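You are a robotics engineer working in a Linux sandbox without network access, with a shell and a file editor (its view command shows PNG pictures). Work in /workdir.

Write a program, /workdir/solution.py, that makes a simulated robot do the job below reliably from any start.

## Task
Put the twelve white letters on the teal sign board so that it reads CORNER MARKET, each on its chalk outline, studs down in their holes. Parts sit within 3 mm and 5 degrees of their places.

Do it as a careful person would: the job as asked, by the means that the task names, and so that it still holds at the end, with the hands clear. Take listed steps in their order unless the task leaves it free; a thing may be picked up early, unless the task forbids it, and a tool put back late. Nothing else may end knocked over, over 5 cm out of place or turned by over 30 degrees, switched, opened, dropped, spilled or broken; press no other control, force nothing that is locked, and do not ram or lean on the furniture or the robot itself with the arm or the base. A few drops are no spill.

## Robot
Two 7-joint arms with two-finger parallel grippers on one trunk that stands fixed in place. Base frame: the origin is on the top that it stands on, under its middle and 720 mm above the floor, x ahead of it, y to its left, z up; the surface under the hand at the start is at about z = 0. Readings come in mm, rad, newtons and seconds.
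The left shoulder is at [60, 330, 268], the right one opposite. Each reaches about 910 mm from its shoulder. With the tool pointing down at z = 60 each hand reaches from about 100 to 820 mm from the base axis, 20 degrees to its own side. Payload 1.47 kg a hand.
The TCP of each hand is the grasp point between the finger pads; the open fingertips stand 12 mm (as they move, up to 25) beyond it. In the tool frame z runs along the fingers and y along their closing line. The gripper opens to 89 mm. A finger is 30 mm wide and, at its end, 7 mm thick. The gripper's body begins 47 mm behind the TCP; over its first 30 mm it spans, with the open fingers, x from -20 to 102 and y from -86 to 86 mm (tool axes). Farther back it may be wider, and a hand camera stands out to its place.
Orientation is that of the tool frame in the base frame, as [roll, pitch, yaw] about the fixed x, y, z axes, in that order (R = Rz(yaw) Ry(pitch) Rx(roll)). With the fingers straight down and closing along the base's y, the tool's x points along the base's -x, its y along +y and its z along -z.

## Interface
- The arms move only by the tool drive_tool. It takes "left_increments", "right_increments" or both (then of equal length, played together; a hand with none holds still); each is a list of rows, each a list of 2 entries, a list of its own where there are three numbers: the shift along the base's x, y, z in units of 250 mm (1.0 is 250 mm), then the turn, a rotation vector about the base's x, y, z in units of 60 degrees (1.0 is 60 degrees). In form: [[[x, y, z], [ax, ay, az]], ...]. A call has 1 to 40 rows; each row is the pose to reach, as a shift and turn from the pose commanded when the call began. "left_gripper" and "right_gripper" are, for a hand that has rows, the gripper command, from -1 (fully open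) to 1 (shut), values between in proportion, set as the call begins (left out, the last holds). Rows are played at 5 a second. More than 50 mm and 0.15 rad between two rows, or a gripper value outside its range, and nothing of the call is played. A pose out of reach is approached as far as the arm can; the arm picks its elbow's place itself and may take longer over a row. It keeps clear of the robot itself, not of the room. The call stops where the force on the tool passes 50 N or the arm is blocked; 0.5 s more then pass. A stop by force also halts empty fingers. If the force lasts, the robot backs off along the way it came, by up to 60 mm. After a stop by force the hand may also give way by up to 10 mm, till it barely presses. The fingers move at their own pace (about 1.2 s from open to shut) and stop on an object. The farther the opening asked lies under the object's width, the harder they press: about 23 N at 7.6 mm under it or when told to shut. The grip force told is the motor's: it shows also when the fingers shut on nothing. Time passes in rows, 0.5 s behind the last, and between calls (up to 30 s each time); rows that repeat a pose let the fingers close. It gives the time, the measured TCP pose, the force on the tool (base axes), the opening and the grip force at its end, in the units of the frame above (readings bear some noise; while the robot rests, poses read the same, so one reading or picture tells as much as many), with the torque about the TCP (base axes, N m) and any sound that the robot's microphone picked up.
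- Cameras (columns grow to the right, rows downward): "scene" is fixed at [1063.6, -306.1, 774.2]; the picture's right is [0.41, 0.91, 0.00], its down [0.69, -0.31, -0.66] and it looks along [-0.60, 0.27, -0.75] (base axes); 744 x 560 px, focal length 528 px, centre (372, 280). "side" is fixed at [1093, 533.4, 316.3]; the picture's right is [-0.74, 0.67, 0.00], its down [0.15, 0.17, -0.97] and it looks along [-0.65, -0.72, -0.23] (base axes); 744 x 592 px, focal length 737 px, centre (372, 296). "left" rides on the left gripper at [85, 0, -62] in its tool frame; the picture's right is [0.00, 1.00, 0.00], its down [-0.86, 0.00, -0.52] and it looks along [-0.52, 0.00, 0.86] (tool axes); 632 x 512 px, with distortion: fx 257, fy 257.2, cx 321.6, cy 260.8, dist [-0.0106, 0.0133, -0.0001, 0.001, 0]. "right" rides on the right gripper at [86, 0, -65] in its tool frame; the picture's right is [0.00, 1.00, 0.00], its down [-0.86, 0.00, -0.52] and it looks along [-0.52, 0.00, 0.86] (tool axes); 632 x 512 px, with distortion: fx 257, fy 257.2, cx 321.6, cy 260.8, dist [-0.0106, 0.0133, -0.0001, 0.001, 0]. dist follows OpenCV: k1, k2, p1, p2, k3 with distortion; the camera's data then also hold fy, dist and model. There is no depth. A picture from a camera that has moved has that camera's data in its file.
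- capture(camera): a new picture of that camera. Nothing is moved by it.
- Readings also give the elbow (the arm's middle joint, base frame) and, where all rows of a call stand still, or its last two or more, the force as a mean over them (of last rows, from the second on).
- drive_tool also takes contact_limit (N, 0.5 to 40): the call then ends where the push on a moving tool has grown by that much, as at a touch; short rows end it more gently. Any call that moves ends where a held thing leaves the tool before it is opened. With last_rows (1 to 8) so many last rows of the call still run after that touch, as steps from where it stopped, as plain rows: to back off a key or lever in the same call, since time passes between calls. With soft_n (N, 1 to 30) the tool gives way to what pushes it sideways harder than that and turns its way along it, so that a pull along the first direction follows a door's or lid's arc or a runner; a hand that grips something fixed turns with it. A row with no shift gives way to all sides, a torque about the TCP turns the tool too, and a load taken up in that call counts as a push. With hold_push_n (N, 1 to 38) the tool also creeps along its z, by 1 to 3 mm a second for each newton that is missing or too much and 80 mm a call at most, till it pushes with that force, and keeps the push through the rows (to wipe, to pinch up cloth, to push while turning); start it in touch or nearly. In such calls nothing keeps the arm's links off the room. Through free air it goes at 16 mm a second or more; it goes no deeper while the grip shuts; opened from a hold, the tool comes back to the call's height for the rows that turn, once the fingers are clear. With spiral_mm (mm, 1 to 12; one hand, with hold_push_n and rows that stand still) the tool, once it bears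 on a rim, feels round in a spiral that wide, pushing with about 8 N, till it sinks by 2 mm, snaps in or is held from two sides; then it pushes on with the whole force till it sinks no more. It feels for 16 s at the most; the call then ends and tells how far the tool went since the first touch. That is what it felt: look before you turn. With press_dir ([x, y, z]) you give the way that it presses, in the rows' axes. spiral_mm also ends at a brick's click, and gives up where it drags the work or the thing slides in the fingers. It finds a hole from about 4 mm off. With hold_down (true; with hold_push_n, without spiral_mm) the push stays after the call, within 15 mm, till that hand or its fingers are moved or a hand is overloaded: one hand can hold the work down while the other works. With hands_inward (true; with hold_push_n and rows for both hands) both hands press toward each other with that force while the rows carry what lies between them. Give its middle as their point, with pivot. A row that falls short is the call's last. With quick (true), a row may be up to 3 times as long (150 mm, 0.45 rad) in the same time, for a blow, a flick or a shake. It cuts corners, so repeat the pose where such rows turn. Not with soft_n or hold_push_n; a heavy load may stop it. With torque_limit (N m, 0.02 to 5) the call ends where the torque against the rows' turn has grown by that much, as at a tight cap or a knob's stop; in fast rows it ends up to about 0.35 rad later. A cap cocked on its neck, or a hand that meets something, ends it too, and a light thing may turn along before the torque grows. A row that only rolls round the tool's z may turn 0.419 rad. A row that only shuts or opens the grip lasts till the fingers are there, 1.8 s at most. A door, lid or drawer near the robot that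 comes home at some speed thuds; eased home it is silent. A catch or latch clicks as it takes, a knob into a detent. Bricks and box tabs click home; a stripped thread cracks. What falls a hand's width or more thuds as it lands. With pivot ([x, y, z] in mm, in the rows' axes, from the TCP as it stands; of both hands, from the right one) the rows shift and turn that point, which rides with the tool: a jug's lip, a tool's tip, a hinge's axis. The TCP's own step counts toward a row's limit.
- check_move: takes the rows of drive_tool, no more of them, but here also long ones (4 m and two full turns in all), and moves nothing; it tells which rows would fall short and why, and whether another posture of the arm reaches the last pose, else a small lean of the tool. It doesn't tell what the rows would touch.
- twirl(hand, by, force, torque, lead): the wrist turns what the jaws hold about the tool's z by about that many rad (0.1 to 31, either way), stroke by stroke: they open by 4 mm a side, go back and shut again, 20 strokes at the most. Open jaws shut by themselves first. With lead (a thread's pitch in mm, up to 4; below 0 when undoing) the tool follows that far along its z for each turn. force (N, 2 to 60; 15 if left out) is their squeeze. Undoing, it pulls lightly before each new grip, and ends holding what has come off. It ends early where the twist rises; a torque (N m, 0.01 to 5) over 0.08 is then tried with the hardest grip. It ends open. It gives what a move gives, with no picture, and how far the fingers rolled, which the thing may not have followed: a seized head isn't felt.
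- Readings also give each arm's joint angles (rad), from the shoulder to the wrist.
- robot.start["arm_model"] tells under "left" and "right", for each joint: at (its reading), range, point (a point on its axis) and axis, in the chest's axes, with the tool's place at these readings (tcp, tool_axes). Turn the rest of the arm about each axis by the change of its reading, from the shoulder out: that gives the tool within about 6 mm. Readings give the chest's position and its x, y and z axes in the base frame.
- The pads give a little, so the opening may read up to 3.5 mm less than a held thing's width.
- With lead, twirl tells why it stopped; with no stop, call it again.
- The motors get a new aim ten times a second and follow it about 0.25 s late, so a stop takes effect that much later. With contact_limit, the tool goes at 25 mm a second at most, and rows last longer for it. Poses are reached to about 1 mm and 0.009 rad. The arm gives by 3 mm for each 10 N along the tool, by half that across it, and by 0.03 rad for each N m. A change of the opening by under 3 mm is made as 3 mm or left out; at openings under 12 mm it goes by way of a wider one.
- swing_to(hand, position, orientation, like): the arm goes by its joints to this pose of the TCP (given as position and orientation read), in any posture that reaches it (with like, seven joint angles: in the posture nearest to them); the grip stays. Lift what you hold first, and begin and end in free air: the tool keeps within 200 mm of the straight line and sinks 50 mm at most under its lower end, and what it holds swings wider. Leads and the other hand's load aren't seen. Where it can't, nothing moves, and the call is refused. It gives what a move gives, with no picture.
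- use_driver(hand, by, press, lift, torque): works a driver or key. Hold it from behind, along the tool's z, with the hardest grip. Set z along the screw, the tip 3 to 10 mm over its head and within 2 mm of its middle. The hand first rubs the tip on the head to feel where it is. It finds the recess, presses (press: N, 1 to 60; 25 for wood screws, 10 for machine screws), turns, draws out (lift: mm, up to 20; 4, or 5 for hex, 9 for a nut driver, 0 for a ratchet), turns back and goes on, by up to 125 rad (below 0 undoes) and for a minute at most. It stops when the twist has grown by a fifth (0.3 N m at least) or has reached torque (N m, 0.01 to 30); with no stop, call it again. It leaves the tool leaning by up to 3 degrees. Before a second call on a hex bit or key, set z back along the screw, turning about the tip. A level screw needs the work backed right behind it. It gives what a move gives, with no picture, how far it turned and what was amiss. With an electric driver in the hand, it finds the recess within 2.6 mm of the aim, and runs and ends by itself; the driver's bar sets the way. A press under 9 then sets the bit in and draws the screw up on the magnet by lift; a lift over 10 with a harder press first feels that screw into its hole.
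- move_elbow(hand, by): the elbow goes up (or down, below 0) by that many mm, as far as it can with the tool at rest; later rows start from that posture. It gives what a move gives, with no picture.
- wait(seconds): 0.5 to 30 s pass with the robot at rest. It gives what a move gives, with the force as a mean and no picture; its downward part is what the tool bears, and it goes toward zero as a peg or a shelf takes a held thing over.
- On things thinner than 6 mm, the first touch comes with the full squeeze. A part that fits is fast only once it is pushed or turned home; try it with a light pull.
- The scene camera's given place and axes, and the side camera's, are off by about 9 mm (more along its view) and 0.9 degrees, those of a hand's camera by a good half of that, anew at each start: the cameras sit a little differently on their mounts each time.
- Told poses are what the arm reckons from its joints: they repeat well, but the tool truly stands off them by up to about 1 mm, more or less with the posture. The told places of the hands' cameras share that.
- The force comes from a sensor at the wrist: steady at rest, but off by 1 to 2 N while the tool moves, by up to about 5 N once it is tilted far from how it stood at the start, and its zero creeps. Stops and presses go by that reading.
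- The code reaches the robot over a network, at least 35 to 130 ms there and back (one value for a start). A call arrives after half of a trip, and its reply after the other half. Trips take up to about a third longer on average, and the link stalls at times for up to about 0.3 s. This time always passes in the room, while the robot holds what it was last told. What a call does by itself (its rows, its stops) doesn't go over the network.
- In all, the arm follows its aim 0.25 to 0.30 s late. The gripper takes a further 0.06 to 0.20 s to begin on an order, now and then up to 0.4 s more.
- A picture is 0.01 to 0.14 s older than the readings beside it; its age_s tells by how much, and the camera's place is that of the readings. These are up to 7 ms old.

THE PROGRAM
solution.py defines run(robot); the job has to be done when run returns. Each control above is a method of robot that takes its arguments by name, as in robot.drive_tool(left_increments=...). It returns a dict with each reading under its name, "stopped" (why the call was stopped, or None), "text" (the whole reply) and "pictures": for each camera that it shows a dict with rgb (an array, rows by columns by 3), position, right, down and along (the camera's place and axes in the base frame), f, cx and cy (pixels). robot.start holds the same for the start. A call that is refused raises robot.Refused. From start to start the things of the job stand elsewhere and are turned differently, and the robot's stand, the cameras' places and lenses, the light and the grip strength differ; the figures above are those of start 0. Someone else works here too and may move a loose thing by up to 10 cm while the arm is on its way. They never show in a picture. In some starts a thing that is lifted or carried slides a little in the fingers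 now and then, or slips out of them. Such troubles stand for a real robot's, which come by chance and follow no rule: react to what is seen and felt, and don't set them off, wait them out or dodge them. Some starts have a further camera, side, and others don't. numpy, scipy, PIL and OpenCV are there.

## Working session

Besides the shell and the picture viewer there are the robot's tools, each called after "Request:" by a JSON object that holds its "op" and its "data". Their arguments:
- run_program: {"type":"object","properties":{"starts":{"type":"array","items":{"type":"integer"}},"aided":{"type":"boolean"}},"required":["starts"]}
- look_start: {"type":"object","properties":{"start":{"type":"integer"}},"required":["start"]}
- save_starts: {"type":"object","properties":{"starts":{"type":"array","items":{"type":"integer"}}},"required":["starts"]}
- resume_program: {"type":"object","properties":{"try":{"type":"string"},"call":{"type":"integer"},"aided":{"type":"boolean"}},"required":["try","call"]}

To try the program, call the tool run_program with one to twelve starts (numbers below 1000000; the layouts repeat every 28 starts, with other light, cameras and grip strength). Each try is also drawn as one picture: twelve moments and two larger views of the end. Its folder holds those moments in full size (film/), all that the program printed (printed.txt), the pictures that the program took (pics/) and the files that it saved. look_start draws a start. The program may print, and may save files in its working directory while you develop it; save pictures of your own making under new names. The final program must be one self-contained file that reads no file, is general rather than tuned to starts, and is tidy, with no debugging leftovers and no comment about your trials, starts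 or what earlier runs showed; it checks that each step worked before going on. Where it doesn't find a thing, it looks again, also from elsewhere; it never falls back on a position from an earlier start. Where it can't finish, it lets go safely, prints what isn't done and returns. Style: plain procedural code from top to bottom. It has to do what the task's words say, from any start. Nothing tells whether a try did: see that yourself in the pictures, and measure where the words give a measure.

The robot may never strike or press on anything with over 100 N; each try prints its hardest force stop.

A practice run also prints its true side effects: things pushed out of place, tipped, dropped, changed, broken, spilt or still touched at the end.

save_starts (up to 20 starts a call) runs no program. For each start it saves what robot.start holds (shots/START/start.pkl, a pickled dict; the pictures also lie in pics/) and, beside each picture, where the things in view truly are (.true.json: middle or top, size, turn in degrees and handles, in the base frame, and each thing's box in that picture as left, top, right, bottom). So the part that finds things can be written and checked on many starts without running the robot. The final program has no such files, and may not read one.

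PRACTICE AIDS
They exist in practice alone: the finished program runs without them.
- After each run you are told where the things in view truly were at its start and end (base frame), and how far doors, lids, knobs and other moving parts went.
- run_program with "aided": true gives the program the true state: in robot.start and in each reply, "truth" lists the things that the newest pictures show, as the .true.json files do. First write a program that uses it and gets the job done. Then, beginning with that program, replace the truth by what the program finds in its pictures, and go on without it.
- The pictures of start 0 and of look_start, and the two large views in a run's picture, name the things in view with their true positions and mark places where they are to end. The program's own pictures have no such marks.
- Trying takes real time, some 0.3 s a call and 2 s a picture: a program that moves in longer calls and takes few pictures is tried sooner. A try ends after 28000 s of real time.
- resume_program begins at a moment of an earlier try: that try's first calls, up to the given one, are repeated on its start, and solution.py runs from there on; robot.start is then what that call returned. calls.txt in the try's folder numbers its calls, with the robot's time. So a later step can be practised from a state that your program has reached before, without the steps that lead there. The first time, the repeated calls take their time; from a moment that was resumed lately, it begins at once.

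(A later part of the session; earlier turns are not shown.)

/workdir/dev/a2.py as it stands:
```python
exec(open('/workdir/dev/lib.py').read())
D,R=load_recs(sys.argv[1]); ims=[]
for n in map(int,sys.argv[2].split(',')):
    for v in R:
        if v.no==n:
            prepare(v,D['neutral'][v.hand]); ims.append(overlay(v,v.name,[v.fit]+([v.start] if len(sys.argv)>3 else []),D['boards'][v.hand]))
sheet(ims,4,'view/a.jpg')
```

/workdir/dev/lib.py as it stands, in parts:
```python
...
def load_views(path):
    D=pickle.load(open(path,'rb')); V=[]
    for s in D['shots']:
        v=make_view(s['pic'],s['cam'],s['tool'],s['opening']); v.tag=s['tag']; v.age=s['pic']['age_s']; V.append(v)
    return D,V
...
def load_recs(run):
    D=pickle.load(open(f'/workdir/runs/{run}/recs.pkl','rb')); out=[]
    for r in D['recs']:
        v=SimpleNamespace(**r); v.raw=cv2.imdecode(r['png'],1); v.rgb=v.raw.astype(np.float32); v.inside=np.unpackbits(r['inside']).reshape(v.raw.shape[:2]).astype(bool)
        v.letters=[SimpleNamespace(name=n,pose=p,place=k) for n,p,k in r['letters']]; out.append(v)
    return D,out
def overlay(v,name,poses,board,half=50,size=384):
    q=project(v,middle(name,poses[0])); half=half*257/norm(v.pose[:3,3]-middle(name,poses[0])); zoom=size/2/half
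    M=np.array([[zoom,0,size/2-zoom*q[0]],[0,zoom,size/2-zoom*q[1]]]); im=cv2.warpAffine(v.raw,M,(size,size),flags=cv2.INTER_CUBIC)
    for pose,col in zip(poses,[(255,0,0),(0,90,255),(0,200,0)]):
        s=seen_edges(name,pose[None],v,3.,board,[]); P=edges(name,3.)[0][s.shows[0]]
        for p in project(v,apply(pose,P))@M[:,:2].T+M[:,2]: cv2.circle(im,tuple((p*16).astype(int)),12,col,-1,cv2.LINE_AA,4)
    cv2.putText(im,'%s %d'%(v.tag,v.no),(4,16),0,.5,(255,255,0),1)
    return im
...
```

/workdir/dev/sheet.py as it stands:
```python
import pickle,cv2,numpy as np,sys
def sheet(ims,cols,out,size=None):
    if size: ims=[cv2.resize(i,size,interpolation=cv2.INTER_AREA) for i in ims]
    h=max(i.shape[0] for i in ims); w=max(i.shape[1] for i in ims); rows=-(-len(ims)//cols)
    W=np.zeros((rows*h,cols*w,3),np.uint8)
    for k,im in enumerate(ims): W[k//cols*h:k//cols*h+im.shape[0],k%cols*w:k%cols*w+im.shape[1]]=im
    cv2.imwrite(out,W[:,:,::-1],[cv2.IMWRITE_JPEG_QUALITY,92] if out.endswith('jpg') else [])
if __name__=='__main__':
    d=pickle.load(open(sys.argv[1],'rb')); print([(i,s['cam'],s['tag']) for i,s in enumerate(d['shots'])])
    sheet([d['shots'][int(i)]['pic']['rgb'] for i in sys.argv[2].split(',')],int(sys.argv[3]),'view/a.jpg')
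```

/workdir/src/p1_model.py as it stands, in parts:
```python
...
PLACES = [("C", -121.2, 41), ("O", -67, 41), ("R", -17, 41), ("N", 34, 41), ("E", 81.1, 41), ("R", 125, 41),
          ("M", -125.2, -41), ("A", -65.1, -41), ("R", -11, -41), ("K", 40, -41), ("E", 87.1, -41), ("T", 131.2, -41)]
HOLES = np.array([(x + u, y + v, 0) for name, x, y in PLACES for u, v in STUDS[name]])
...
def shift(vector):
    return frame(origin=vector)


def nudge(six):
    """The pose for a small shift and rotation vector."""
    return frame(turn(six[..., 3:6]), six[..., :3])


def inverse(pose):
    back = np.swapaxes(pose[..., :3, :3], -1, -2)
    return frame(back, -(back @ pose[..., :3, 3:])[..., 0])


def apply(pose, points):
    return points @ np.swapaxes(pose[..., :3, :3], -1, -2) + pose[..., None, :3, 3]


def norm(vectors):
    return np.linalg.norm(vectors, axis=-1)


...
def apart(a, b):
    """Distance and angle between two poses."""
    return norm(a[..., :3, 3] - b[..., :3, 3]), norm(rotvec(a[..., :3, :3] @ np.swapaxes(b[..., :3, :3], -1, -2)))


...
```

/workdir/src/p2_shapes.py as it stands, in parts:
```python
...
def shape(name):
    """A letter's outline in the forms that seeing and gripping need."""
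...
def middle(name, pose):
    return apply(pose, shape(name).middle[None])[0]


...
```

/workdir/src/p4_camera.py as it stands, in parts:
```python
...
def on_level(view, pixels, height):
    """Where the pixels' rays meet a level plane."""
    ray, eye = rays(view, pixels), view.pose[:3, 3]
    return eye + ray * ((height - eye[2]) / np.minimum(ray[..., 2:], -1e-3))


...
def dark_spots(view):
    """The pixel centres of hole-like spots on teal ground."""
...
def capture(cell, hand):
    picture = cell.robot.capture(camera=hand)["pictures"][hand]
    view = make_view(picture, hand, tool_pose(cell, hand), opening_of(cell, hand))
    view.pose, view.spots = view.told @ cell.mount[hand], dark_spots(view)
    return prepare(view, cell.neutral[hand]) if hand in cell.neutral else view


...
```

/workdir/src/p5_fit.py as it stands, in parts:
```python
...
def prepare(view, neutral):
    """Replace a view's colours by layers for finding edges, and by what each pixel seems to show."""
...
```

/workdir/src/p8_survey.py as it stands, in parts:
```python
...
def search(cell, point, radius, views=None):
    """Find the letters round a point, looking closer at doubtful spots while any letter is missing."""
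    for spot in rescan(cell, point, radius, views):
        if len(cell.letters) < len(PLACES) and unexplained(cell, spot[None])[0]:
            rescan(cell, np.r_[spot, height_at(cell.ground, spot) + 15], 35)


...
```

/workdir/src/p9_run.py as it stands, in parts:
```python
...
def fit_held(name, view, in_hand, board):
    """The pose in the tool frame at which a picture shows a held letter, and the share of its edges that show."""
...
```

```bash
cd /workdir && grep -n "^\[\(89\|9[0-9]\|10[01]\) " runs/011_start1/printed.txt | cut -c1-200 | head -40; echo; grep -v "  track .* 3 \|drift\|held True\|lower\|swing FAILED\|REFUSED\|track . 1" runs/011_start4/printed.txt | cut -c1-150 | awk 'NR>3 && NR<=58'; grep -h "^2[0-9][0-9] \|^3[0-1][0-9] " runs/011_start1/calls.txt | awk '$2>460 && $2<520' | tr '\n' ';'
```

```text
100:[89 461|772]   recheck O(310,230,13 y-10 t180) None -> O(310,230,13 y170 t179)
101:[89 461|772] rescan [310.3 230.2] 110 n 12 gone [] new [] doubts []
102:[89 461|772] TAKE E(791,-14,13 y162 t179) lean 30 right w30 c13.3 -> [420.1 290.1] lean 60
103:[90 466|780]   track E 1 [ 0.8  1.1 -1.4] [ 0.9  0.4 -0.1] 128/0.70
104:[91 473|842]   held True [ 0.1  0.  -1.9] [0.4 0.2 0.2] 50/0.52 w 29.2
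105:[91 473|842]   travel FAILED
106:[91 473|842]   carry FAILED
107:[91 473|843]   REFUSED it found no way there; nothing moved
108:[91 473|843]   swing FAILED
109:[91 473|843]   travel FAILED
110:[91 473|843]   carry FAILED
111:[91 473|843]   carry FAILED
112:[91 473|844]   carry FAILED
113:[91 473|844]   carry FAILED
114:[91 473|844]   carry FAILED
115:[91 473|844]   carry FAILED
116:[91 473|844]   deliver FAILED
117:[95 491|872] rescan [791. -14.] 110 n 11 gone [] new [] doubts []
118:[95 491|873] TAKE O(310,230,13 y170 t179) lean 29 left w56 c13.0 -> [541.  288.9] lean 60
119:[96 497|881]   track O 1 [-0.2 -0.5  2.2] [ 1.2  0.6 -5.2] 130/0.62
120:[97 503|893]   held True [-1.  -0.5  0.4] [-1.5 -0.1 -1.2] 70/0.59 w 55.8
121:[97 507|899]   stop: swing_to stopped (left hand): the held thing left the tool; the commanded pose is now the measured one | clock: 507.2 left_position: [494.7, 250.6, 116.0] left_orientation: [-
122:[97 507|899]   swing FAILED
123:[97 507|899]   travel FAILED
124:[97 507|899]   carry FAILED
125:[97 507|899]   deliver FAILED
126:[101 516|916] rescan [490.3 254.1] 110 n 10 gone [] new [] doubts [[511.0, 380.0], [443.0, 127.0], [497.0, 117.0], [471.0, 384.0]]

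[30 92|172] TAKE K(611,-277,13 y-109 t3) lean 12 right w56 c1.4 -> 9 lean 15
[34 141|222] TAKE O(134,83,30 y89 t0) lean 0 right w45 c0.8 -> 1 lean 0
[38 166|257] TAKE C(402,-113,30 y180 t1) lean 1 right w56 c1.1 -> 0 lean 0
[42 192|302] TAKE R(687,169,14 y-133 t1) lean 14 left w56 c1.0 -> 8 lean 15
[44 211|318]   replan left w56 c0.3 -> 2 lean 15
[48 249|408] TAKE M(318,-164,13 y-162 t15) lean 11 left w56 c0.5 -> 6 lean 15
[52 280|470] TAKE N(745,-114,14 y-17 t1) lean 1 right w56 c0.7 -> 3 lean 0
[56 311|540] TAKE R(232,-95,16 y139 t4) lean 4 right w56 c0.5 -> 5 lean 0
[60 331|606] TAKE R(98,155,20 y-164 t29) lean 49 right w56 c3.2 -> 8 lean 30
[60 334|609]   travel FAILED
[60 334|609]   take FAILED
[63 342|625]   travel FAILED
[63 342|625]   travel FAILED
[63 342|625]   travel FAILED
[64 344|629] rescan [ 98.  153.1] 110 n 12 gone [] new [] doubts []
[64 344|634] TAKE A(294,-266,11 y-87 t13) lean 13 left w56 c0.8 -> 7 lean 0
[68 378|744] TAKE T(496,-262,20 y-105 t128) lean 28 left w12 c11.3 -> [523.8 228.5] lean 22
[72 403|792] TAKE T(538,234,14 y-167 t90) lean 22 left w12 c5.8 -> [547.9 298.9] lean 60
[76 422|822] TAKE T(547,300,13 y119 t16) lean 16 left w14 c0.9 -> 11 lean 0
[82 484|1062]   deliver FAILED
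[86 491|1074] rescan [277.2  78.2] 110 n 12 gone [] new [] doubts []
[86 491|1079] TAKE E(670,-298,15 y-16 t90) lean 45 right w56 c5.6 -> [ 778.5 -316.2] lean 27
[89 516|1117]   held False [0. 0. 0.] [0. 0. 0.] 32/0.35 w 56.2
[90 527|1141]   deliver FAILED
[94 539|1158]   recheck E(671,-297,15 y12 t98) None -> E(669,-298,15 y-32 t90)
[94 539|1158] rescan [ 674.7 -296.7] 110 n 12 gone [] new [] doubts []
[94 539|1159] TAKE E(795,18,15 y144 t89) lean 30 right w18 c9.8 -> [294.  237.1] lean 30
[98 560|1198] TAKE E(298,237,15 y-108 t90) lean 30 right w56 c5.5 -> [307.7 238.3] lean 41
[102 583|1239] TAKE E(302,234,13 y-122 t22) lean 10 right w56 c0.8 -> 4 lean 15
[106 604|1283] TAKE R(97,155,20 y-164 t29) lean 17 right w40 c5.2 -> [298.3 236.4] lean 17
[106 606|1285]   travel FAILED
[106 606|1285]   take FAILED
[109 616|1296]   travel FAILED
[110 618|1299] rescan [ 97.2 153.4] 110 n 12 gone [] new [] doubts []
[110 618|1299] TAKE E(669,-298,15 y-32 t90) lean 30 right w56 c5.9 -> [ 778.5 -316.2] lean 41
[114 646|1338] TAKE E(778,-314,13 y88 t22) lean 22 right w56 c0.8 -> 10 lean 0
[116 656|1350]   replan None
[116 656|1350]   carry FAILED
[116 656|1350]   deliver FAILED
[120 668|1371] rescan [ 777.5 -310.9] 110 n 11 gone [] new [] doubts []
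[120 668|1371] TAKE R(97,155,20 y-164 t29) lean 62 left w56 c5.3 -> 8 lean 45
[122 681|1393]   replan left w56 c4.7 -> [536.3 294.4] lean 30
[122 685|1400]   travel FAILED
[122 685|1400]   carry FAILED
[122 685|1400]   replan left w56 c4.7 -> [533.6 237.7] lean 30
[124 696|1421] TAKE R(532,238,14 y118 t21) lean 11 left w56 c1.1 -> 8 lean 15
[149 787|1692] rescan [405.9  36.3] inf n 11 gone [] new [] doubts [[-29.0, -327.0], [-29.0, 337.0], [55.0, -415.0], [817.0, 396.0], [116.0, 408.0], [
[150 799|1718]   travel FAILED
[150 799|1718]   travel FAILED
[150 799|1719]   travel FAILED
[150 799|1721]   travel FAILED
[151 807|1737]   travel FAILED
[151 807|1737]   travel FAILED
[151 807|1738] rescan [ -28.8 -327.3] 35 n 11 gone [] new [] doubts [[-23.0, -326.0]]
[151 807|1740]   travel FAILED
288 460.7 s swing_to;289 460.8 s capture;290 462.7 s drive_tool;291 466.1 s swing_to;292 466.2 s capture;293 467.2 s drive_tool;294 469.6 s drive_tool;295 471.1 s drive_tool;296 472.8 s drive_tool;297 472.9 s capture;298 475.0 s drive_tool;299 475.8 s drive_tool;300 477.5 s swing_to;301 477.5 s capture;302 478.6 s drive_tool;303 479.4 s drive_tool;304 480.2 s drive_tool;305 481.6 s swing_to;306 481.7 s capture;307 482.5 s drive_tool;308 484.5 s swing_to;309 484.5 s capture;310 486.2 s drive_tool;311 488.5 s swing_to;312 490.9 s swing_to;313 491.0 s capture;314 493.6 s drive_tool;315 495.3 s swing_to;316 496.7 s swing_to;317 496.8 s capture;318 497.6 s drive_tool;319 500.0 s drive_tool;
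```

View /workdir/runs/011_start1/film.png

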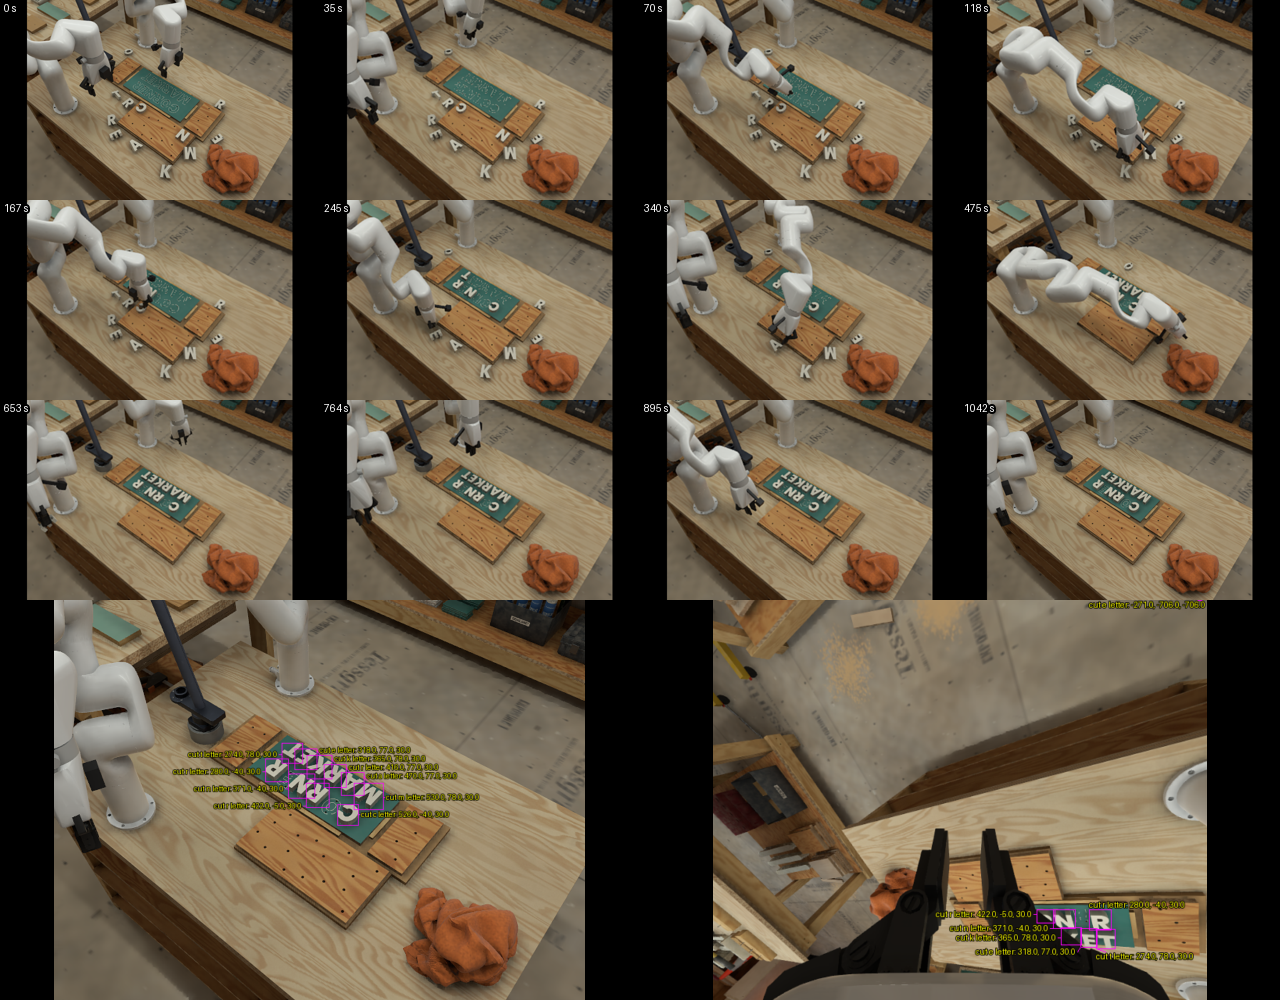

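```bash
cd /workdir && grep -c "left the tool" runs/011_*/printed.txt; grep -h "left the tool" runs/011_*/printed.txt | cut -c1-90; awk '$2>995 && $2<1023' runs/011_start1/calls.txt | tr '\n' ';'; ls runs/011_start1/pics | tail -22 | tr '\n' ' '; ls runs/011_start1/film; grep "^\[11[4-6] " runs/011_start4/printed.txt | cut -c1-160
```

```text
runs/011_start1/printed.txt:4
runs/011_start11/printed.txt:0
runs/011_start12/printed.txt:0
runs/011_start2/printed.txt:0
runs/011_start3/printed.txt:2
runs/011_start4/printed.txt:0
runs/011_start5/printed.txt:0
runs/011_start6/printed.txt:4
[31 126|200]   stop: drive_tool stopped in row 5 (right hand): the held thing left the too
[81 436|732]   stop: swing_to stopped (right hand): the held thing left the tool; the comm
[97 507|899]   stop: swing_to stopped (left hand): the held thing left the tool; the comma
[164 724|1329]   stop: swing_to stopped (right hand): the held thing left the tool; the co
[83 455|914]   stop: swing_to stopped (right hand): the held thing left the tool; the comm
[88 476|940]   stop: drive_tool stopped in row 5 (right hand): the held thing left the too
[88 475|859]   stop: swing_to stopped (left hand): the held thing left the tool; the comma
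[94 502|895]   stop: swing_to stopped (left hand): the held thing left the tool; the comma
[104 551|964]   stop: swing_to stopped (left hand): the held thing left the tool; the comm
[109 576|992]   stop: drive_tool stopped in row 5 (left hand): the held thing left the too
683 996.2 s swing_to;684 996.2 s capture;685 1000.9 s swing_to;686 1002.5 s swing_to;687 1002.5 s capture;688 1004.9 s swing_to;689 1005.0 s capture;690 1006.5 s swing_to;691 1006.6 s capture;692 1010.6 s swing_to;693 1012.0 s swing_to;694 1014.3 s swing_to;695 1014.4 s capture;696 1016.2 s swing_to;697 1016.3 s capture;698 1020.0 s swing_to;699 1022.4 s swing_to;700 1022.5 s capture;761_left.json 761_left.png 764_left.json 764_left.png 767_right.json 767_right.png 769_right.json 769_right.png 771_right.json 771_right.png 775_right.json 775_right.png 777_right.json 777_right.png 780_left.json 780_left.png 782_left.json 782_left.png 785_right.json 785_right.png 787_right.json 787_right.png 00_0s.png
01_35s.png
02_70s.png
03_118s.png
04_167s.png
05_245s.png
06_340s.png
07_475s.png
08_653s.png
09_764s.png
10_895s.png
11_1042s.png
[114 646|1337]   track E 1 [-0.3  0.9 -0.2] [ 0.  -0.1  0.2] 120/0.70
[114 646|1338] TAKE E(778,-314,13 y88 t22) lean 22 right w56 c0.8 -> 10 lean 0
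[115 650|1341]   track E 1 [-0.2  0.7 -0.1] [ 0.3 -0.3  0.2] 119/0.64
[116 656|1350]   held True [ 0.7  1.1 -8.5] [-1.1 34.6 -4.1] 69/0.43 w 56.2
[116 656|1350]   replan None
[116 656|1350]   carry FAILED
[116 656|1350]   deliver FAILED
```

```bash
cd /workdir && python3 - <<'EOF'
import glob,json,numpy as np
fs=sorted(glob.glob('runs/011_start1/pics/*.json'))
fs=[f for f in fs if 'true' not in f]
for f in fs[-12:]:
    d=json.load(open(f)); print(f[-14:],d['position'],np.round(d['along'],2),np.round(d['right'],2))
EOF
grep -B7 -A3 "left the tool" runs/011_start3/printed.txt runs/011_start6/printed.txt -h | grep "TAKE\|held\|rescan" | cut -c1-140; python3 dev/a2.py 011_start4 114,115,88,87 s; cp view/a.jpg view/b.jpg; python3 dev/a2.py 011_start1 79,80,95,96; python3 -c "
import cv2,numpy as np
cv2.imwrite('view/a.jpg',np.vstack([cv2.imread('view/b.jpg'),cv2.imread('view/a.jpg')]))"
```

```text
/759_left.json [425.0, 80.2, 211.5] [-0.35 -0.52 -0.78] [ 0.92 -0.04 -0.39]
/761_left.json [292.9, 100.1, 211.8] [ 0.27 -0.61 -0.74] [0.95 0.05 0.31]
/764_left.json [315.8, -31.3, 211.9] [-0.05  0.15 -0.99] [ 0.72 -0.68 -0.14]
767_right.json [125.9, -448.3, 184.5] [-0.06  0.17 -0.98] [0.03 0.99 0.17]
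769_right.json [-28.7, -433.3, 184.0] [ 0.62 -0.16 -0.77] [0.62 0.69 0.36]
771_right.json [44.4, -498.4, 184.9] [ 0.28  0.19 -0.94] [0.7  0.63 0.33]
775_right.json [166.5, 419.2, 197.7] [ 0.01 -0.3  -0.95] [ 0.68  0.7  -0.21]
777_right.json [183.1, 354.7, 185.1] [-0.09  0.04 -0.99] [ 0.7   0.72 -0.04]
/780_left.json [74.5, 475.2, 186.1] [ 0.48 -0.1  -0.87] [-0.65  0.63 -0.43]
/782_left.json [918.0, 253.0, 185.7] [ 0.09 -0.04 -1.  ] [-0.01 -1.    0.04]
785_right.json [-51.1, -425.0, 185.0] [-0.17  0.19 -0.97] [ 0.72 -0.65 -0.25]
787_right.json [-120.4, -356.1, 184.5] [ 0.63 -0.19 -0.76] [0.63 0.69 0.35]
[81 440|896] TAKE E(464,-304,12 y64 t21) lean 10 right w56 c0.8 -> 10 lean 15
[83 453|911]   held True [-0.1  0.3 -0.2] [-0.1  0.8 -0.2] 199/0.80 w 56.0
[83 455|914]   stop: swing_to stopped (right hand): the held thing left the tool; the commanded pose is now the measured one | clock: 455.1 
[87 464|927] rescan [ 605.2 -305.6] 110 n 12 gone [] new ['E(540,-294,12 y20 t21)164/0.74'] doubts []
[87 464|927] TAKE E(540,-294,12 y20 t21) lean 10 right w56 c0.7 -> 10 lean 15
[88 476|940]   stop: drive_tool stopped in row 5 (right hand): the held thing left the tool; the commanded pose is now the measured one | cl
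[88 476|940]   held False [0. 0. 0.] [0. 0. 0.] 216/0.85 w 41.2
[92 485|953] rescan [ 540.9 -293.1] 110 n 12 gone [] new ['E(541,-284,11 y-10 t21)132/0.74'] doubts []
[86 460|839] rescan [533.3 238. ] 110 n 12 gone [] new [] doubts []
[86 460|841] TAKE R(533,238,15 y-1 t180) lean 30 left w56 c11.7 -> [536.2 244.4] lean 60
[88 473|856]   held True [ 0.1  0.9 -0.3] [0.6 0.3 0.5] 105/0.66 w 56.1
[88 475|859]   stop: swing_to stopped (left hand): the held thing left the tool; the commanded pose is now the measured one | clock: 474.7 l
[92 486|874] rescan [541.5 274.3] 110 n 12 gone [] new ['R(570,265,15 y65 t180)149/0.66'] doubts []
[92 486|874] TAKE R(570,265,15 y65 t180) lean 30 left w56 c11.8 -> [537.8 282. ] lean 60
[94 500|891]   held True [-0.4  0.8 -0.3] [ 0.2 -0.1 -0.2] 109/0.63 w 56.1
[94 502|895]   stop: swing_to stopped (left hand): the held thing left the tool; the commanded pose is now the measured one | clock: 502.1 l
[100 522|923]   held True [-0.3  0.8  0.1] [0.2 0.  0.4] 108/0.66 w 56.1
[101 527|932]   held True [ 0.2 -0.7  1.6] [-0.4  0.4 -0.4] 102/0.60 w 56.1
[102 535|943] TAKE R(543,319,20 y-6 t89) lean 59 left w56 c3.5 -> 8 lean 30
[104 549|960]   held True [ 0.2  0.8 -0.1] [0.6 0.1 0.5] 63/0.50 w 56.1
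[104 551|964]   stop: swing_to stopped (left hand): the held thing left the tool; the commanded pose is now the measured one | clock: 551.0 
[108 560|977] rescan [543.2 276. ] 110 n 12 gone [] new ['R(662,345,14 y36 t21)142/0.76'] doubts []
[108 560|977] TAKE R(662,345,14 y36 t21) lean 11 left w56 c1.0 -> 8 lean 15
[109 576|992]   stop: drive_tool stopped in row 5 (left hand): the held thing left the tool; the commanded pose is now the measured one | cl
[109 576|992]   held False [0. 0. 0.] [0. 0. 0.] 145/0.80 w 0.0
[113 586|1006] rescan [662.  342.7] 110 n 12 gone [] new ['R(656,330,14 y37 t22)137/0.69'] doubts []
```

View /workdir/view/a.jpg

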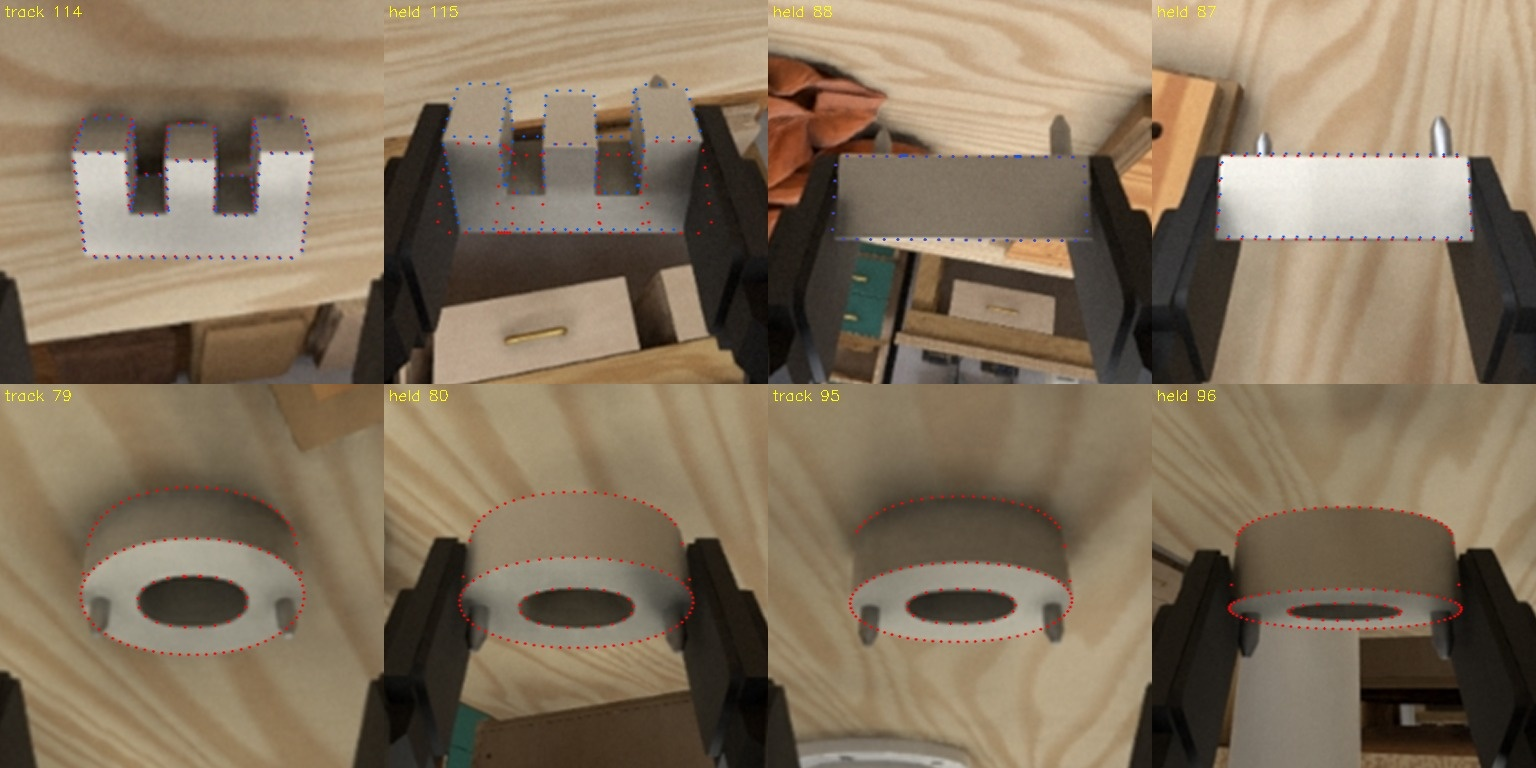

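```bash
cd /workdir && cat > solution.py <<'EOF'
import cv2
def run(robot):
    s=robot.start
    for k in s:
        if k.startswith('right_') or k in('stopped','left_position','left_elbow'): print(k,s[k])
    ims=[robot.capture(camera=c)['pictures'][c]['rgb'][:512,:632,::-1] for c in ('scene','right')]
    cv2.imwrite('hit.png',cv2.hconcat(ims))
EOF
```

```text
(no output)
```

Request:
{"op": "resume_program", "data": {"try": "011_start1", "call": 692, "aided": true}}

```text
start 1: the program ran to its end; ended at 1021 s after 2 calls; force stops 0; side effects: sign o2 on the floor; sign e11 on the floor; picture: runs/012_start1/film.png
truly, at the start (base frame, mm): cut c letter middle [401.0, -113.0, 30.0], turned 180.0 degrees; cut o letter middle [38.0, 178.0, 14.0], turned 152.0 degrees; cut r letter middle [328.0, -248.0, 14.0], turned 46.0 degrees; cut n letter middle [659.0, -113.0, 30.0], turned 180.0 degrees; cut e letter middle [403.0, -299.0, 13.0], turned -29.0 degrees; cut r letter middle [699.0, 169.0, 14.0], turned -5.0 degrees; cut m letter middle [733.0, -162.0, 18.0], turned -135.0 degrees; cut a letter middle [509.0, -285.0, 12.0], turned 86.0 degrees; cut r letter middle [320.0, -123.0, 14.0], turned -6.0 degrees; cut k letter middle [707.0, -293.0, 14.0], turned 27.0 degrees; cut e letter middle [790.0, -13.0, 14.0], turned 162.0 degrees; cut t letter middle [232.0, -120.0, 12.0], turned 75.0 degrees; sign board middle [405.0, 36.0, 20.0], turned 180.0 degrees; sign jig board middle [405.0, -54.0, 13.0], turned 180.0 degrees
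truly, at the end (base frame, mm): cut c letter middle [526.0, -5.0, 30.0], turned 179.0 degrees; cut o letter middle [226.0, 855.0, -698.0], turned -34.0 degrees; cut r letter middle [415.0, 77.0, 30.0], turned -180.0 degrees; cut n letter middle [370.0, -5.0, 30.0], turned 180.0 degrees; cut e letter middle [318.0, 77.0, 30.0], turned 180.0 degrees; cut r letter middle [422.0, -5.0, 30.0], turned 180.0 degrees; cut m letter middle [530.0, 77.0, 30.0], turned -180.0 degrees; cut a letter middle [470.0, 77.0, 30.0], turned -180.0 degrees; cut r letter middle [280.0, -5.0, 30.0], turned -180.0 degrees; cut k letter middle [365.0, 77.0, 30.0], turned 180.0 degrees; cut e letter middle [374.0, -475.0, -707.0], turned 125.0 degrees; cut t letter middle [273.0, 77.0, 30.0], turned 180.0 degrees; sign board middle [405.0, 36.0, 20.0], turned -180.0 degrees
stopped None
left_position [362.5, 536.5, 392.3]
left_elbow [-38.9, 259.0, 540.0]
right_position [167.7, 347.3, 120.5]
right_orientation [-2.702, -0.073, 1.513]
right_wrist_force [0.1, 0.3, 0.8]
right_ft_torque [-0.06, -0.05, 0.02]
right_gripper_width 19.7
right_finger_force 0.0
right_joint angles [1.267, 0.925, 0.012, 1.014, 0.456, 1.272, -0.407]
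right_elbow [138.9, -76.0, 402.0]
```

```bash
cd /workdir && ls runs/012_start1; cat runs/012_start1/printed.txt | head -12; cat > dev/a3.py <<'EOF'
exec(open('/workdir/dev/lib.py').read())
# hole residuals against the model, over all calibration sets
res=[[] for _ in HOLES]
for n in (1,5,11,12,14,19,22,24,25,26,32):
    C=pickle.load(open(f'/workdir/dev/cal_{n}.pkl','rb')); D,V=load_views('/workdir/'+C['path'])
    for v in V:
        if v.tag!='cal': continue
        b,m=C['cal'][v.hand]; v.pose=v.told@m; sp=dark_spots(v); P=apply(inverse(b),on_level(v,sp,b[2,3])); d=norm(P[:,None]-HOLES); ok=d.min(1)<2.5
        if ok.sum()<18: continue
        idx=d.argmin(1)[ok]; e=(P[ok]-HOLES[idx])[:,:2]; A=np.c_[np.ones(len(idx)),HOLES[idx,:2]]
        e=e-A@np.linalg.lstsq(A,e,rcond=None)[0]
        for i,x in zip(idx,e): res[i].append(x)
for k,(name,x,y) in enumerate(PLACES): print(name,np.median(res[2*k],0),np.median(res[2*k+1],0),len(res[2*k]))
EOF
python3 dev/a3.py; for f in runs/011_*/printed.txt; do grep -A12 "^\[.*TAKE" $f; done >/dev/null; python3 - <<'EOF'
import glob,re,collections
for f in sorted(glob.glob('/workdir/runs/011_*/printed.txt')):
    cur=None; out=[]
    for l in open(f):
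        if ' TAKE ' in l: cur=[l.split('TAKE ')[1][0],l.split()[-1],[]]; out.append(cur)
        m=re.search(r'lower .*\] (3|15) h (\S+)',l)
        if m: cur[2].append(('!' if m[1]=='15' else '')+str(round(float(m[2]))))
    print(' '.join('%s%s:%s'%(a,b,','.join(c)) for a,b,c in out if c))
EOF
```

```text
calls.txt
film
film.png
hit.png
pics
printed.txt
solution.py
stopped None
left_position [362.5, 536.5, 392.3]
left_elbow [-38.9, 259.0, 540.0]
right_position [167.7, 347.3, 120.5]
right_orientation [-2.702, -0.073, 1.513]
right_wrist_force [0.1, 0.3, 0.8]
right_ft_torque [-0.06, -0.05, 0.02]
right_gripper_width 19.7
right_finger_force 0.0
right_joint angles [1.267, 0.925, 0.012, 1.014, 0.456, 1.272, -0.407]
right_elbow [138.9, -76.0, 402.0]
C [0.04 0.07] [-0.06 -0.09] 74
O [-0.03  0.07] [-0.05 -0.01] 94
R [-0.02  0.02] [-0.04  0.06] 94
N [0.07 0.07] [-0.05  0.02] 94
E [0.1  0.03] [-0.1   0.07] 94
R [0.1  0.02] [-0.08  0.01] 73
M [0.13 0.07] [-0.08 -0.08] 72
A [0.07 0.05] [-0.06 -0.09] 94
R [ 0.02 -0.08] [-0.05  0.02] 94
K [ 0.07 -0.07] [-0.02  0.03] 94
E [ 0.08 -0.06] [-0.08  0.02] 94
T [ 0.1 -0.1] [-0.08  0.01] 54
N0:0 C0:7,!0 R0:0 T15:0 R15:0 R0:0 E0:0 A15:6,!0 M30:8,!1 K0:0
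K0:0 O0:0 T0:1 C0:7,!0 M0:7,!0 E15:8,!0 R0:0 E15:7,!0 R45:6,!0 R30:0 N15:0 A0:6,!6,9,10,8,!8,7,!6 A0:6,!0
K0:0 C0:7,!0 E15:0 O0:0 R15:7,!0 T0:0 A0:7,!0 E15:6,!0 R15:0 M15:7,!8,0 N0:9,6,!0 R15:8,!0
E0:0 C0:7,!0 M0:7,!0 T15:5,!2,2,!2,5,!2 O0:0 R0:8,!0 R0:6,!-1 R0:0 A0:7,!0 N15:3,!0 K30:0 E30:0
M0:8,!0 E15:7,!5,6,!6,2,!-1 C0:2,!0 R30:14,0 R15:7,!0 O0:6,!0 A0:7,!0 N0:2,!2 T15:2,!2 R15:7,!0 E15:2,!0 K30:0 T15:8,!7,9,9,9,8,!6,9,9,9,9,9,8,!-1
K15:7,!0 O0:0 C0:6,!-1 R15:9,10,6,!6,9,10,9,9,9,0 M15:9,7,!-1 N0:1,!0 R0:7,!0 A0:9,8,!-1 T0:11,11,11,11,11,11,9,10,11,9,11,11,12,11,11,8,!1 E15:0 R15:9,9,10,10,9,7,!-1
R15:0 C0:0 T0:1 O0:0 R15:0 N0:-1 A30:7,!0 K15:0 M15:7,!6,8,!7,10,10,10,10,9,9,6,!0 E30:4,!0 E30:8,!0 R15:0
M0:7,!0 C0:7,!0 E0:0 R0:0 A0:0 E0:0 O15:0 R15:0 K15:7,!0 N15:7,!0 R15:1
```

View /workdir/runs/012_start1/hit.png

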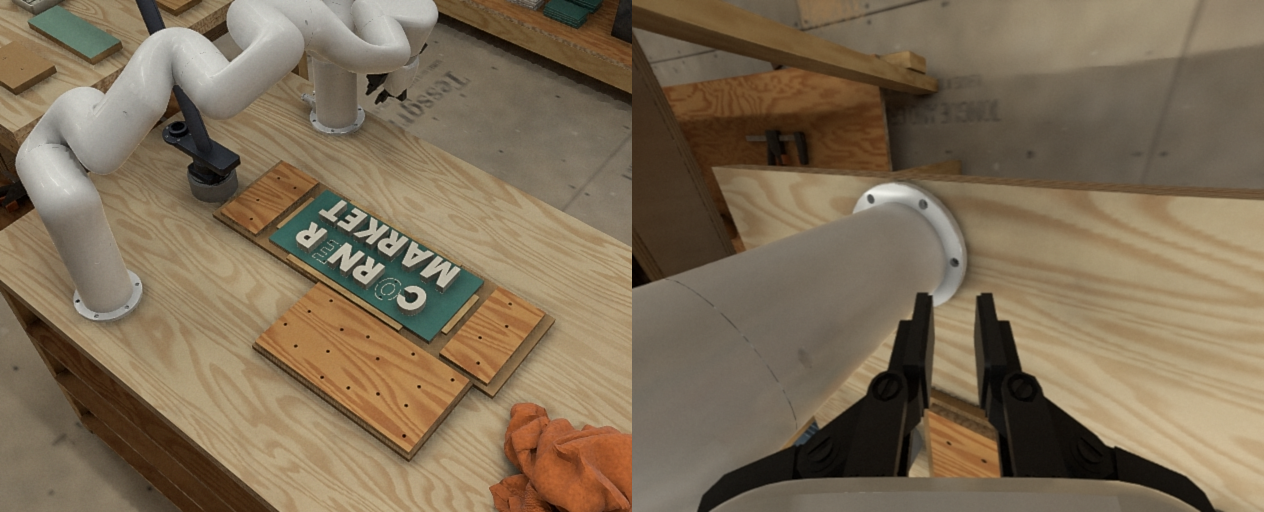

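```bash
cd /workdir && grep -h " cal " runs/011_*/printed.txt | cut -d' ' -f4- | cut -c1-120; grep "^\[\(4[2-9]\|5[01]\|7[6-9]\|8[0-2]\) " runs/011_start4/printed.txt | grep -v "lower" | cut -c1-120
```

```text
left [405.2  35.9  26.3] yaw 0.07 mount [-1.8  0.5  8.1] [-0.5 -0.1  0.4] neutral 0.13
right [405.8  35.5  25.4] yaw -0.01 mount [-0.4  0.7 -4.3] [-0.4  0.1 -0.3] neutral 0.15
left [405.7  36.2  26.2] yaw -0.04 mount [ 1.2 -5.8 -5.1] [-0.4  0.   0.4] neutral 0.11
right [405.1  36.   25.5] yaw 0.01 mount [-0.3  0.1  9.7] [-0.8 -0.2 -0.4] neutral 0.03
left [405.2  35.5  26. ] yaw -0.09 mount [ 0.2 -1.3  0.7] [-0.1 -0.   0.5] neutral 0.05
right [406.6  35.3  25.2] yaw -0.17 mount [ 2.7  0.2 -5.7] [0.1 0.6 0.2] neutral 0.12
left [405.4  36.   26.4] yaw 0.02 mount [-0.9  2.4 -8.8] [-0.3 -0.  -0.1] neutral -0.00
right [405.5  35.6  25.4] yaw -0.02 mount [-3.2 -2.3 -3.5] [ 0.  -0.1  0. ] neutral 0.07
left [404.8  35.7  26.3] yaw -0.11 mount [ 2.8 -5.7  0.9] [-0.2  0.   0.5] neutral 0.16
right [405.8  35.4  25.2] yaw -0.10 mount [-3.8  3.5 -2. ] [0.1 0.2 0.5] neutral 0.08
left [406.6  35.8  26.4] yaw -0.21 mount [-1.1  3.6  6. ] [-0.1 -0.1  0.7] neutral 0.05
right [405.2  36.7  25.8] yaw 0.10 mount [ 0.  -2.5 -1.5] [-0.2 -0.3 -0.1] neutral 0.06
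left [405.1  35.2  26.5] yaw -0.09 mount [-2.3 -1.  -1.7] [0.1 0.  0.2] neutral 0.04
right [406.5  35.2  25.9] yaw -0.29 mount [  3.7  -1.6 -17.2] [-0.3 -0.4 -0.3] neutral -0.01
left [404.9  35.7  26.4] yaw 0.00 mount [ -5.6   4.1 -11.1] [-0.2 -0.  -0. ] neutral 0.06
right [405.1  36.1  25.4] yaw 0.03 mount [ 2.7 -1.4  6.1] [ 0.1 -0.  -0.2] neutral 0.01
[42 192|297]   track C 1 [-0.4  0.2 -0.1] [-0.   0.   0.5] 184/0.77
[42 192|302] TAKE R(687,169,14 y-133 t1) lean 14 left w56 c1.0 -> 8 lean 15
[43 204|311]   track R 1 [-1.4 -0.5 -0.5] [-0.5  0.1  0.1] 129/0.77
[44 211|318]   held True [-1.2  0.   0.7] [ 0.1 -0.5  0.2] 114/0.69 w 56.2
[44 211|318]   replan left w56 c0.3 -> 2 lean 15
[45 213|321]    drift [-0.5  0.7]
[45 213|321]   held True [-0.6 -0.3  0. ] [ 0.2 -0.   0. ] 115/0.65 w 56.2
[46 221|337]   held True [ 0.3 -0.1 -0. ] [-0.  -0.1 -0. ] 112/0.65 w 56.2
[47 229|358]   held True [-0.3 -0.4 -0.7] [-0.3 -1.5 -0. ] 104/0.64 w 56.2
[48 249|400]   track R 1 [-0.6  0.4 -0.4] [0.1 0.1 0. ] 149/0.84
[48 249|408] TAKE M(318,-164,13 y-162 t15) lean 11 left w56 c0.5 -> 6 lean 15
[49 258|414]   track M 1 [-0.7 -1.2  0.1] [ 0.1 -0.2 -0.5] 244/0.87
[50 264|421]    drift [ 0.  -0.7]
[50 264|421]   held True [-0.2  0.3 -0.4] [-0.2  0.   0.1] 188/0.75 w 56.2
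[51 268|426]    drift [-0.   1.3]
[51 268|426]   held True [ 0.3 -0.1  0.2] [ 0.  -0.1 -0.1] 153/0.67 w 56.2
[76 422|821]   track T 1 [-0.4  0.3  0.5] [ 0.7  0.1 -0.1] 80/0.68
[76 422|822] TAKE T(547,300,13 y119 t16) lean 16 left w14 c0.9 -> 11 lean 0
[77 426|827]   track T 1 [-0.3 -0.1 -1. ] [-0.3 -0.1 -0.1] 91/0.75
[78 433|835]   held True [-0.2  0.3 -0.3] [-0.4  0.5 -0.2] 54/0.75 w 13.7
[79 436|842]   held True [ 0.1  0.5 -0.3] [-0.4 -0.1 -0.2] 54/0.71 w 13.7
[80 444|866]   held True [ 0.5 -0.3 -0.2] [ 0.2  0.2 -0.1] 59/0.75 w 13.7
[81 463|941]    drift [ 0.4 -1.4]
[81 463|941]   held True [-0.2  0.2 -0.5] [ 0.   0.5 -0.1] 59/0.74 w 13.7
[82 484|1062]   track T 1 [-2.  -0.5  1.5] [ 0.3 -0.  -0.5] 125/0.86
[82 484|1062]   deliver FAILED
```

```bash
cd /workdir && cat > dev/a4.py <<'EOF'
exec(open('/workdir/dev/lib.py').read())
from multiprocessing import Pool
cv2.setNumThreads(1)
def one(run):
    D,R=load_recs(run); out=[]; rng=np.random.default_rng(1); ref=None
    for v in R:
        if v.tag=='track': ref=None; continue
        if v.opening<8: continue
        prepare(v,D['neutral'][v.hand]); B=D['boards'][v.hand]
        if ref is None: ref=inverse(v.tool)@v.start
        f,sh=fit_held(v.name,v,ref,B); m=shape(v.name).middle
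        d=norm(middle(v.name,f)-middle(v.name,ref)); a=np.degrees(apart(f,ref)[1])
        c=shift(middle(v.name,f)); p=c@nudge(np.array([rng.normal()*4,0,rng.normal()*4,0,rng.normal()*.25,0]))@inverse(c)@f
        g,sh2=fit_held(v.name,v,p,B); d2=norm(middle(v.name,f)-middle(v.name,g)); a2=np.degrees(apart(f,g)[1])
        out.append((run,v.no,v.name,d,a,sh,d2,a2,sh2))
        if sh>.36: ref=f
        del v.layers,v.kinds
    return out
t=time.time()
O=sum(Pool(2).map(one,[r.split('/')[1] for r in sorted(glob.glob('runs/%s/recs.pkl'%sys.argv[1]))]),[])
A=np.array([o[3:] for o in O]); print(len(O),'t',round(time.time()-t),'median',np.median(A,0),'p90',np.percentile(A,90,0),'share p5',np.percentile(A[:,2],5))
print('moved:',' '.join('%s/%d%s:%.1f,%.0f,%.2f'%(o[0][9:],*o[1:6]) for o in O if o[3]>2.5 or o[4]>3.5 or o[5]<.42))
print('unstable:',' '.join('%s/%d%s:%.1f,%.0f,%.2f'%(o[0][9:],*o[1:3],*o[6:]) for o in O if o[6]>1 or o[7]>2))
EOF
export OPENBLAS_NUM_THREADS=1; python3 dev/a4.py '011_*'
```

```text
289 t 19 median [0.81 0.58 0.71 0.01 0.02 0.7 ] p90 [1.97 1.88 0.83 0.22 0.39 0.83] share p5 0.5016192585368789
moved: 1/77K:2.5,4,0.74 11/79A:1.1,5,0.35 12/56A:2.7,0,0.76 12/59E:3.2,4,0.74 12/92R:0.9,1,0.30 12/99N:2.6,1,0.51 12/103N:1.1,5,0.40 12/104N:1.2,5,0.76 12/111N:4.9,0,0.53 12/112N:4.8,1,0.87 12/115R:1.5,4,0.34 12/123R:1.9,1,0.32 12/131R:3.0,4,0.32 12/138R:0.6,1,0.30 12/145R:0.7,4,0.34 12/152R:0.3,1,0.29 12/160R:2.2,2,0.34 12/168R:2.2,2,0.36 2/40M:3.5,2,0.82 2/44T:5.1,4,0.70 2/58R:3.0,0,0.79 2/90E:1.6,4,0.54 3/32M:12.7,10,0.80 3/48R:2.8,4,0.62 3/60A:3.6,0,0.74 3/69T:11.5,14,0.60 3/70T:8.0,11,0.74 3/71T:2.7,0,0.76 3/102K:4.7,2,0.62 4/87E:0.6,4,0.86 4/88E:3.0,12,0.29 4/115E:7.2,35,0.43 5/37R:4.7,2,0.84 5/53R:4.7,2,0.74 5/68N:3.6,1,0.81 5/93R:6.0,5,0.75
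unstable: 1/60R:8.7,28,0.42 11/39T:2.3,2,0.81 11/76A:4.4,10,0.62 11/87A:3.0,2,0.53 12/123R:1.5,6,0.30 12/130R:2.2,5,0.76 12/159R:2.2,4,0.78 12/160R:2.1,1,0.32 12/167R:2.3,5,0.74 12/168R:2.0,1,0.34 2/43T:2.7,3,0.59 2/44T:3.6,4,0.67 2/45T:8.2,8,0.62 3/69T:5.1,5,0.68 4/77T:3.7,16,0.51 4/80T:7.1,12,0.55 4/88E:3.9,5,0.32 4/115E:2.0,2,0.42 6/93R:16.1,3,0.53
```

```bash
cd /workdir && cat > dev/a5.py <<'EOF'
exec(open('/workdir/dev/lib.py').read())
ims=[]; cache={}
for item in sys.argv[2].split():
    run,n=item.split('/'); run=sys.argv[1]+'_start'+run
    if run not in cache: cache={run:load_recs(run)}
    D,R=cache[run]; ref=None
    for v in R:
        if v.tag=='track': ref=None
        elif ref is None: ref=inverse(v.tool)@v.start
        if v.no==int(n):
            prepare(v,D['neutral'][v.hand]); B=D['boards'][v.hand]
            ims.append(overlay(v,v.name,[v.tool@fit_held(v.name,v,ref,B)[0],v.tool@ref] if v.tag=='held' else [v.fit,v.start],B,size=320)); cv2.putText(ims[-1],item,(4,36),0,.5,(255,255,0),1)
sheet(ims,5,'view/a.jpg')
EOF
python3 dev/a5.py 011 "11/79 12/92 12/103 12/111 12/130 2/40 2/44 2/45 3/32 3/69 3/70 4/77 4/80 5/93 6/93"
```

```text
(no output)
```

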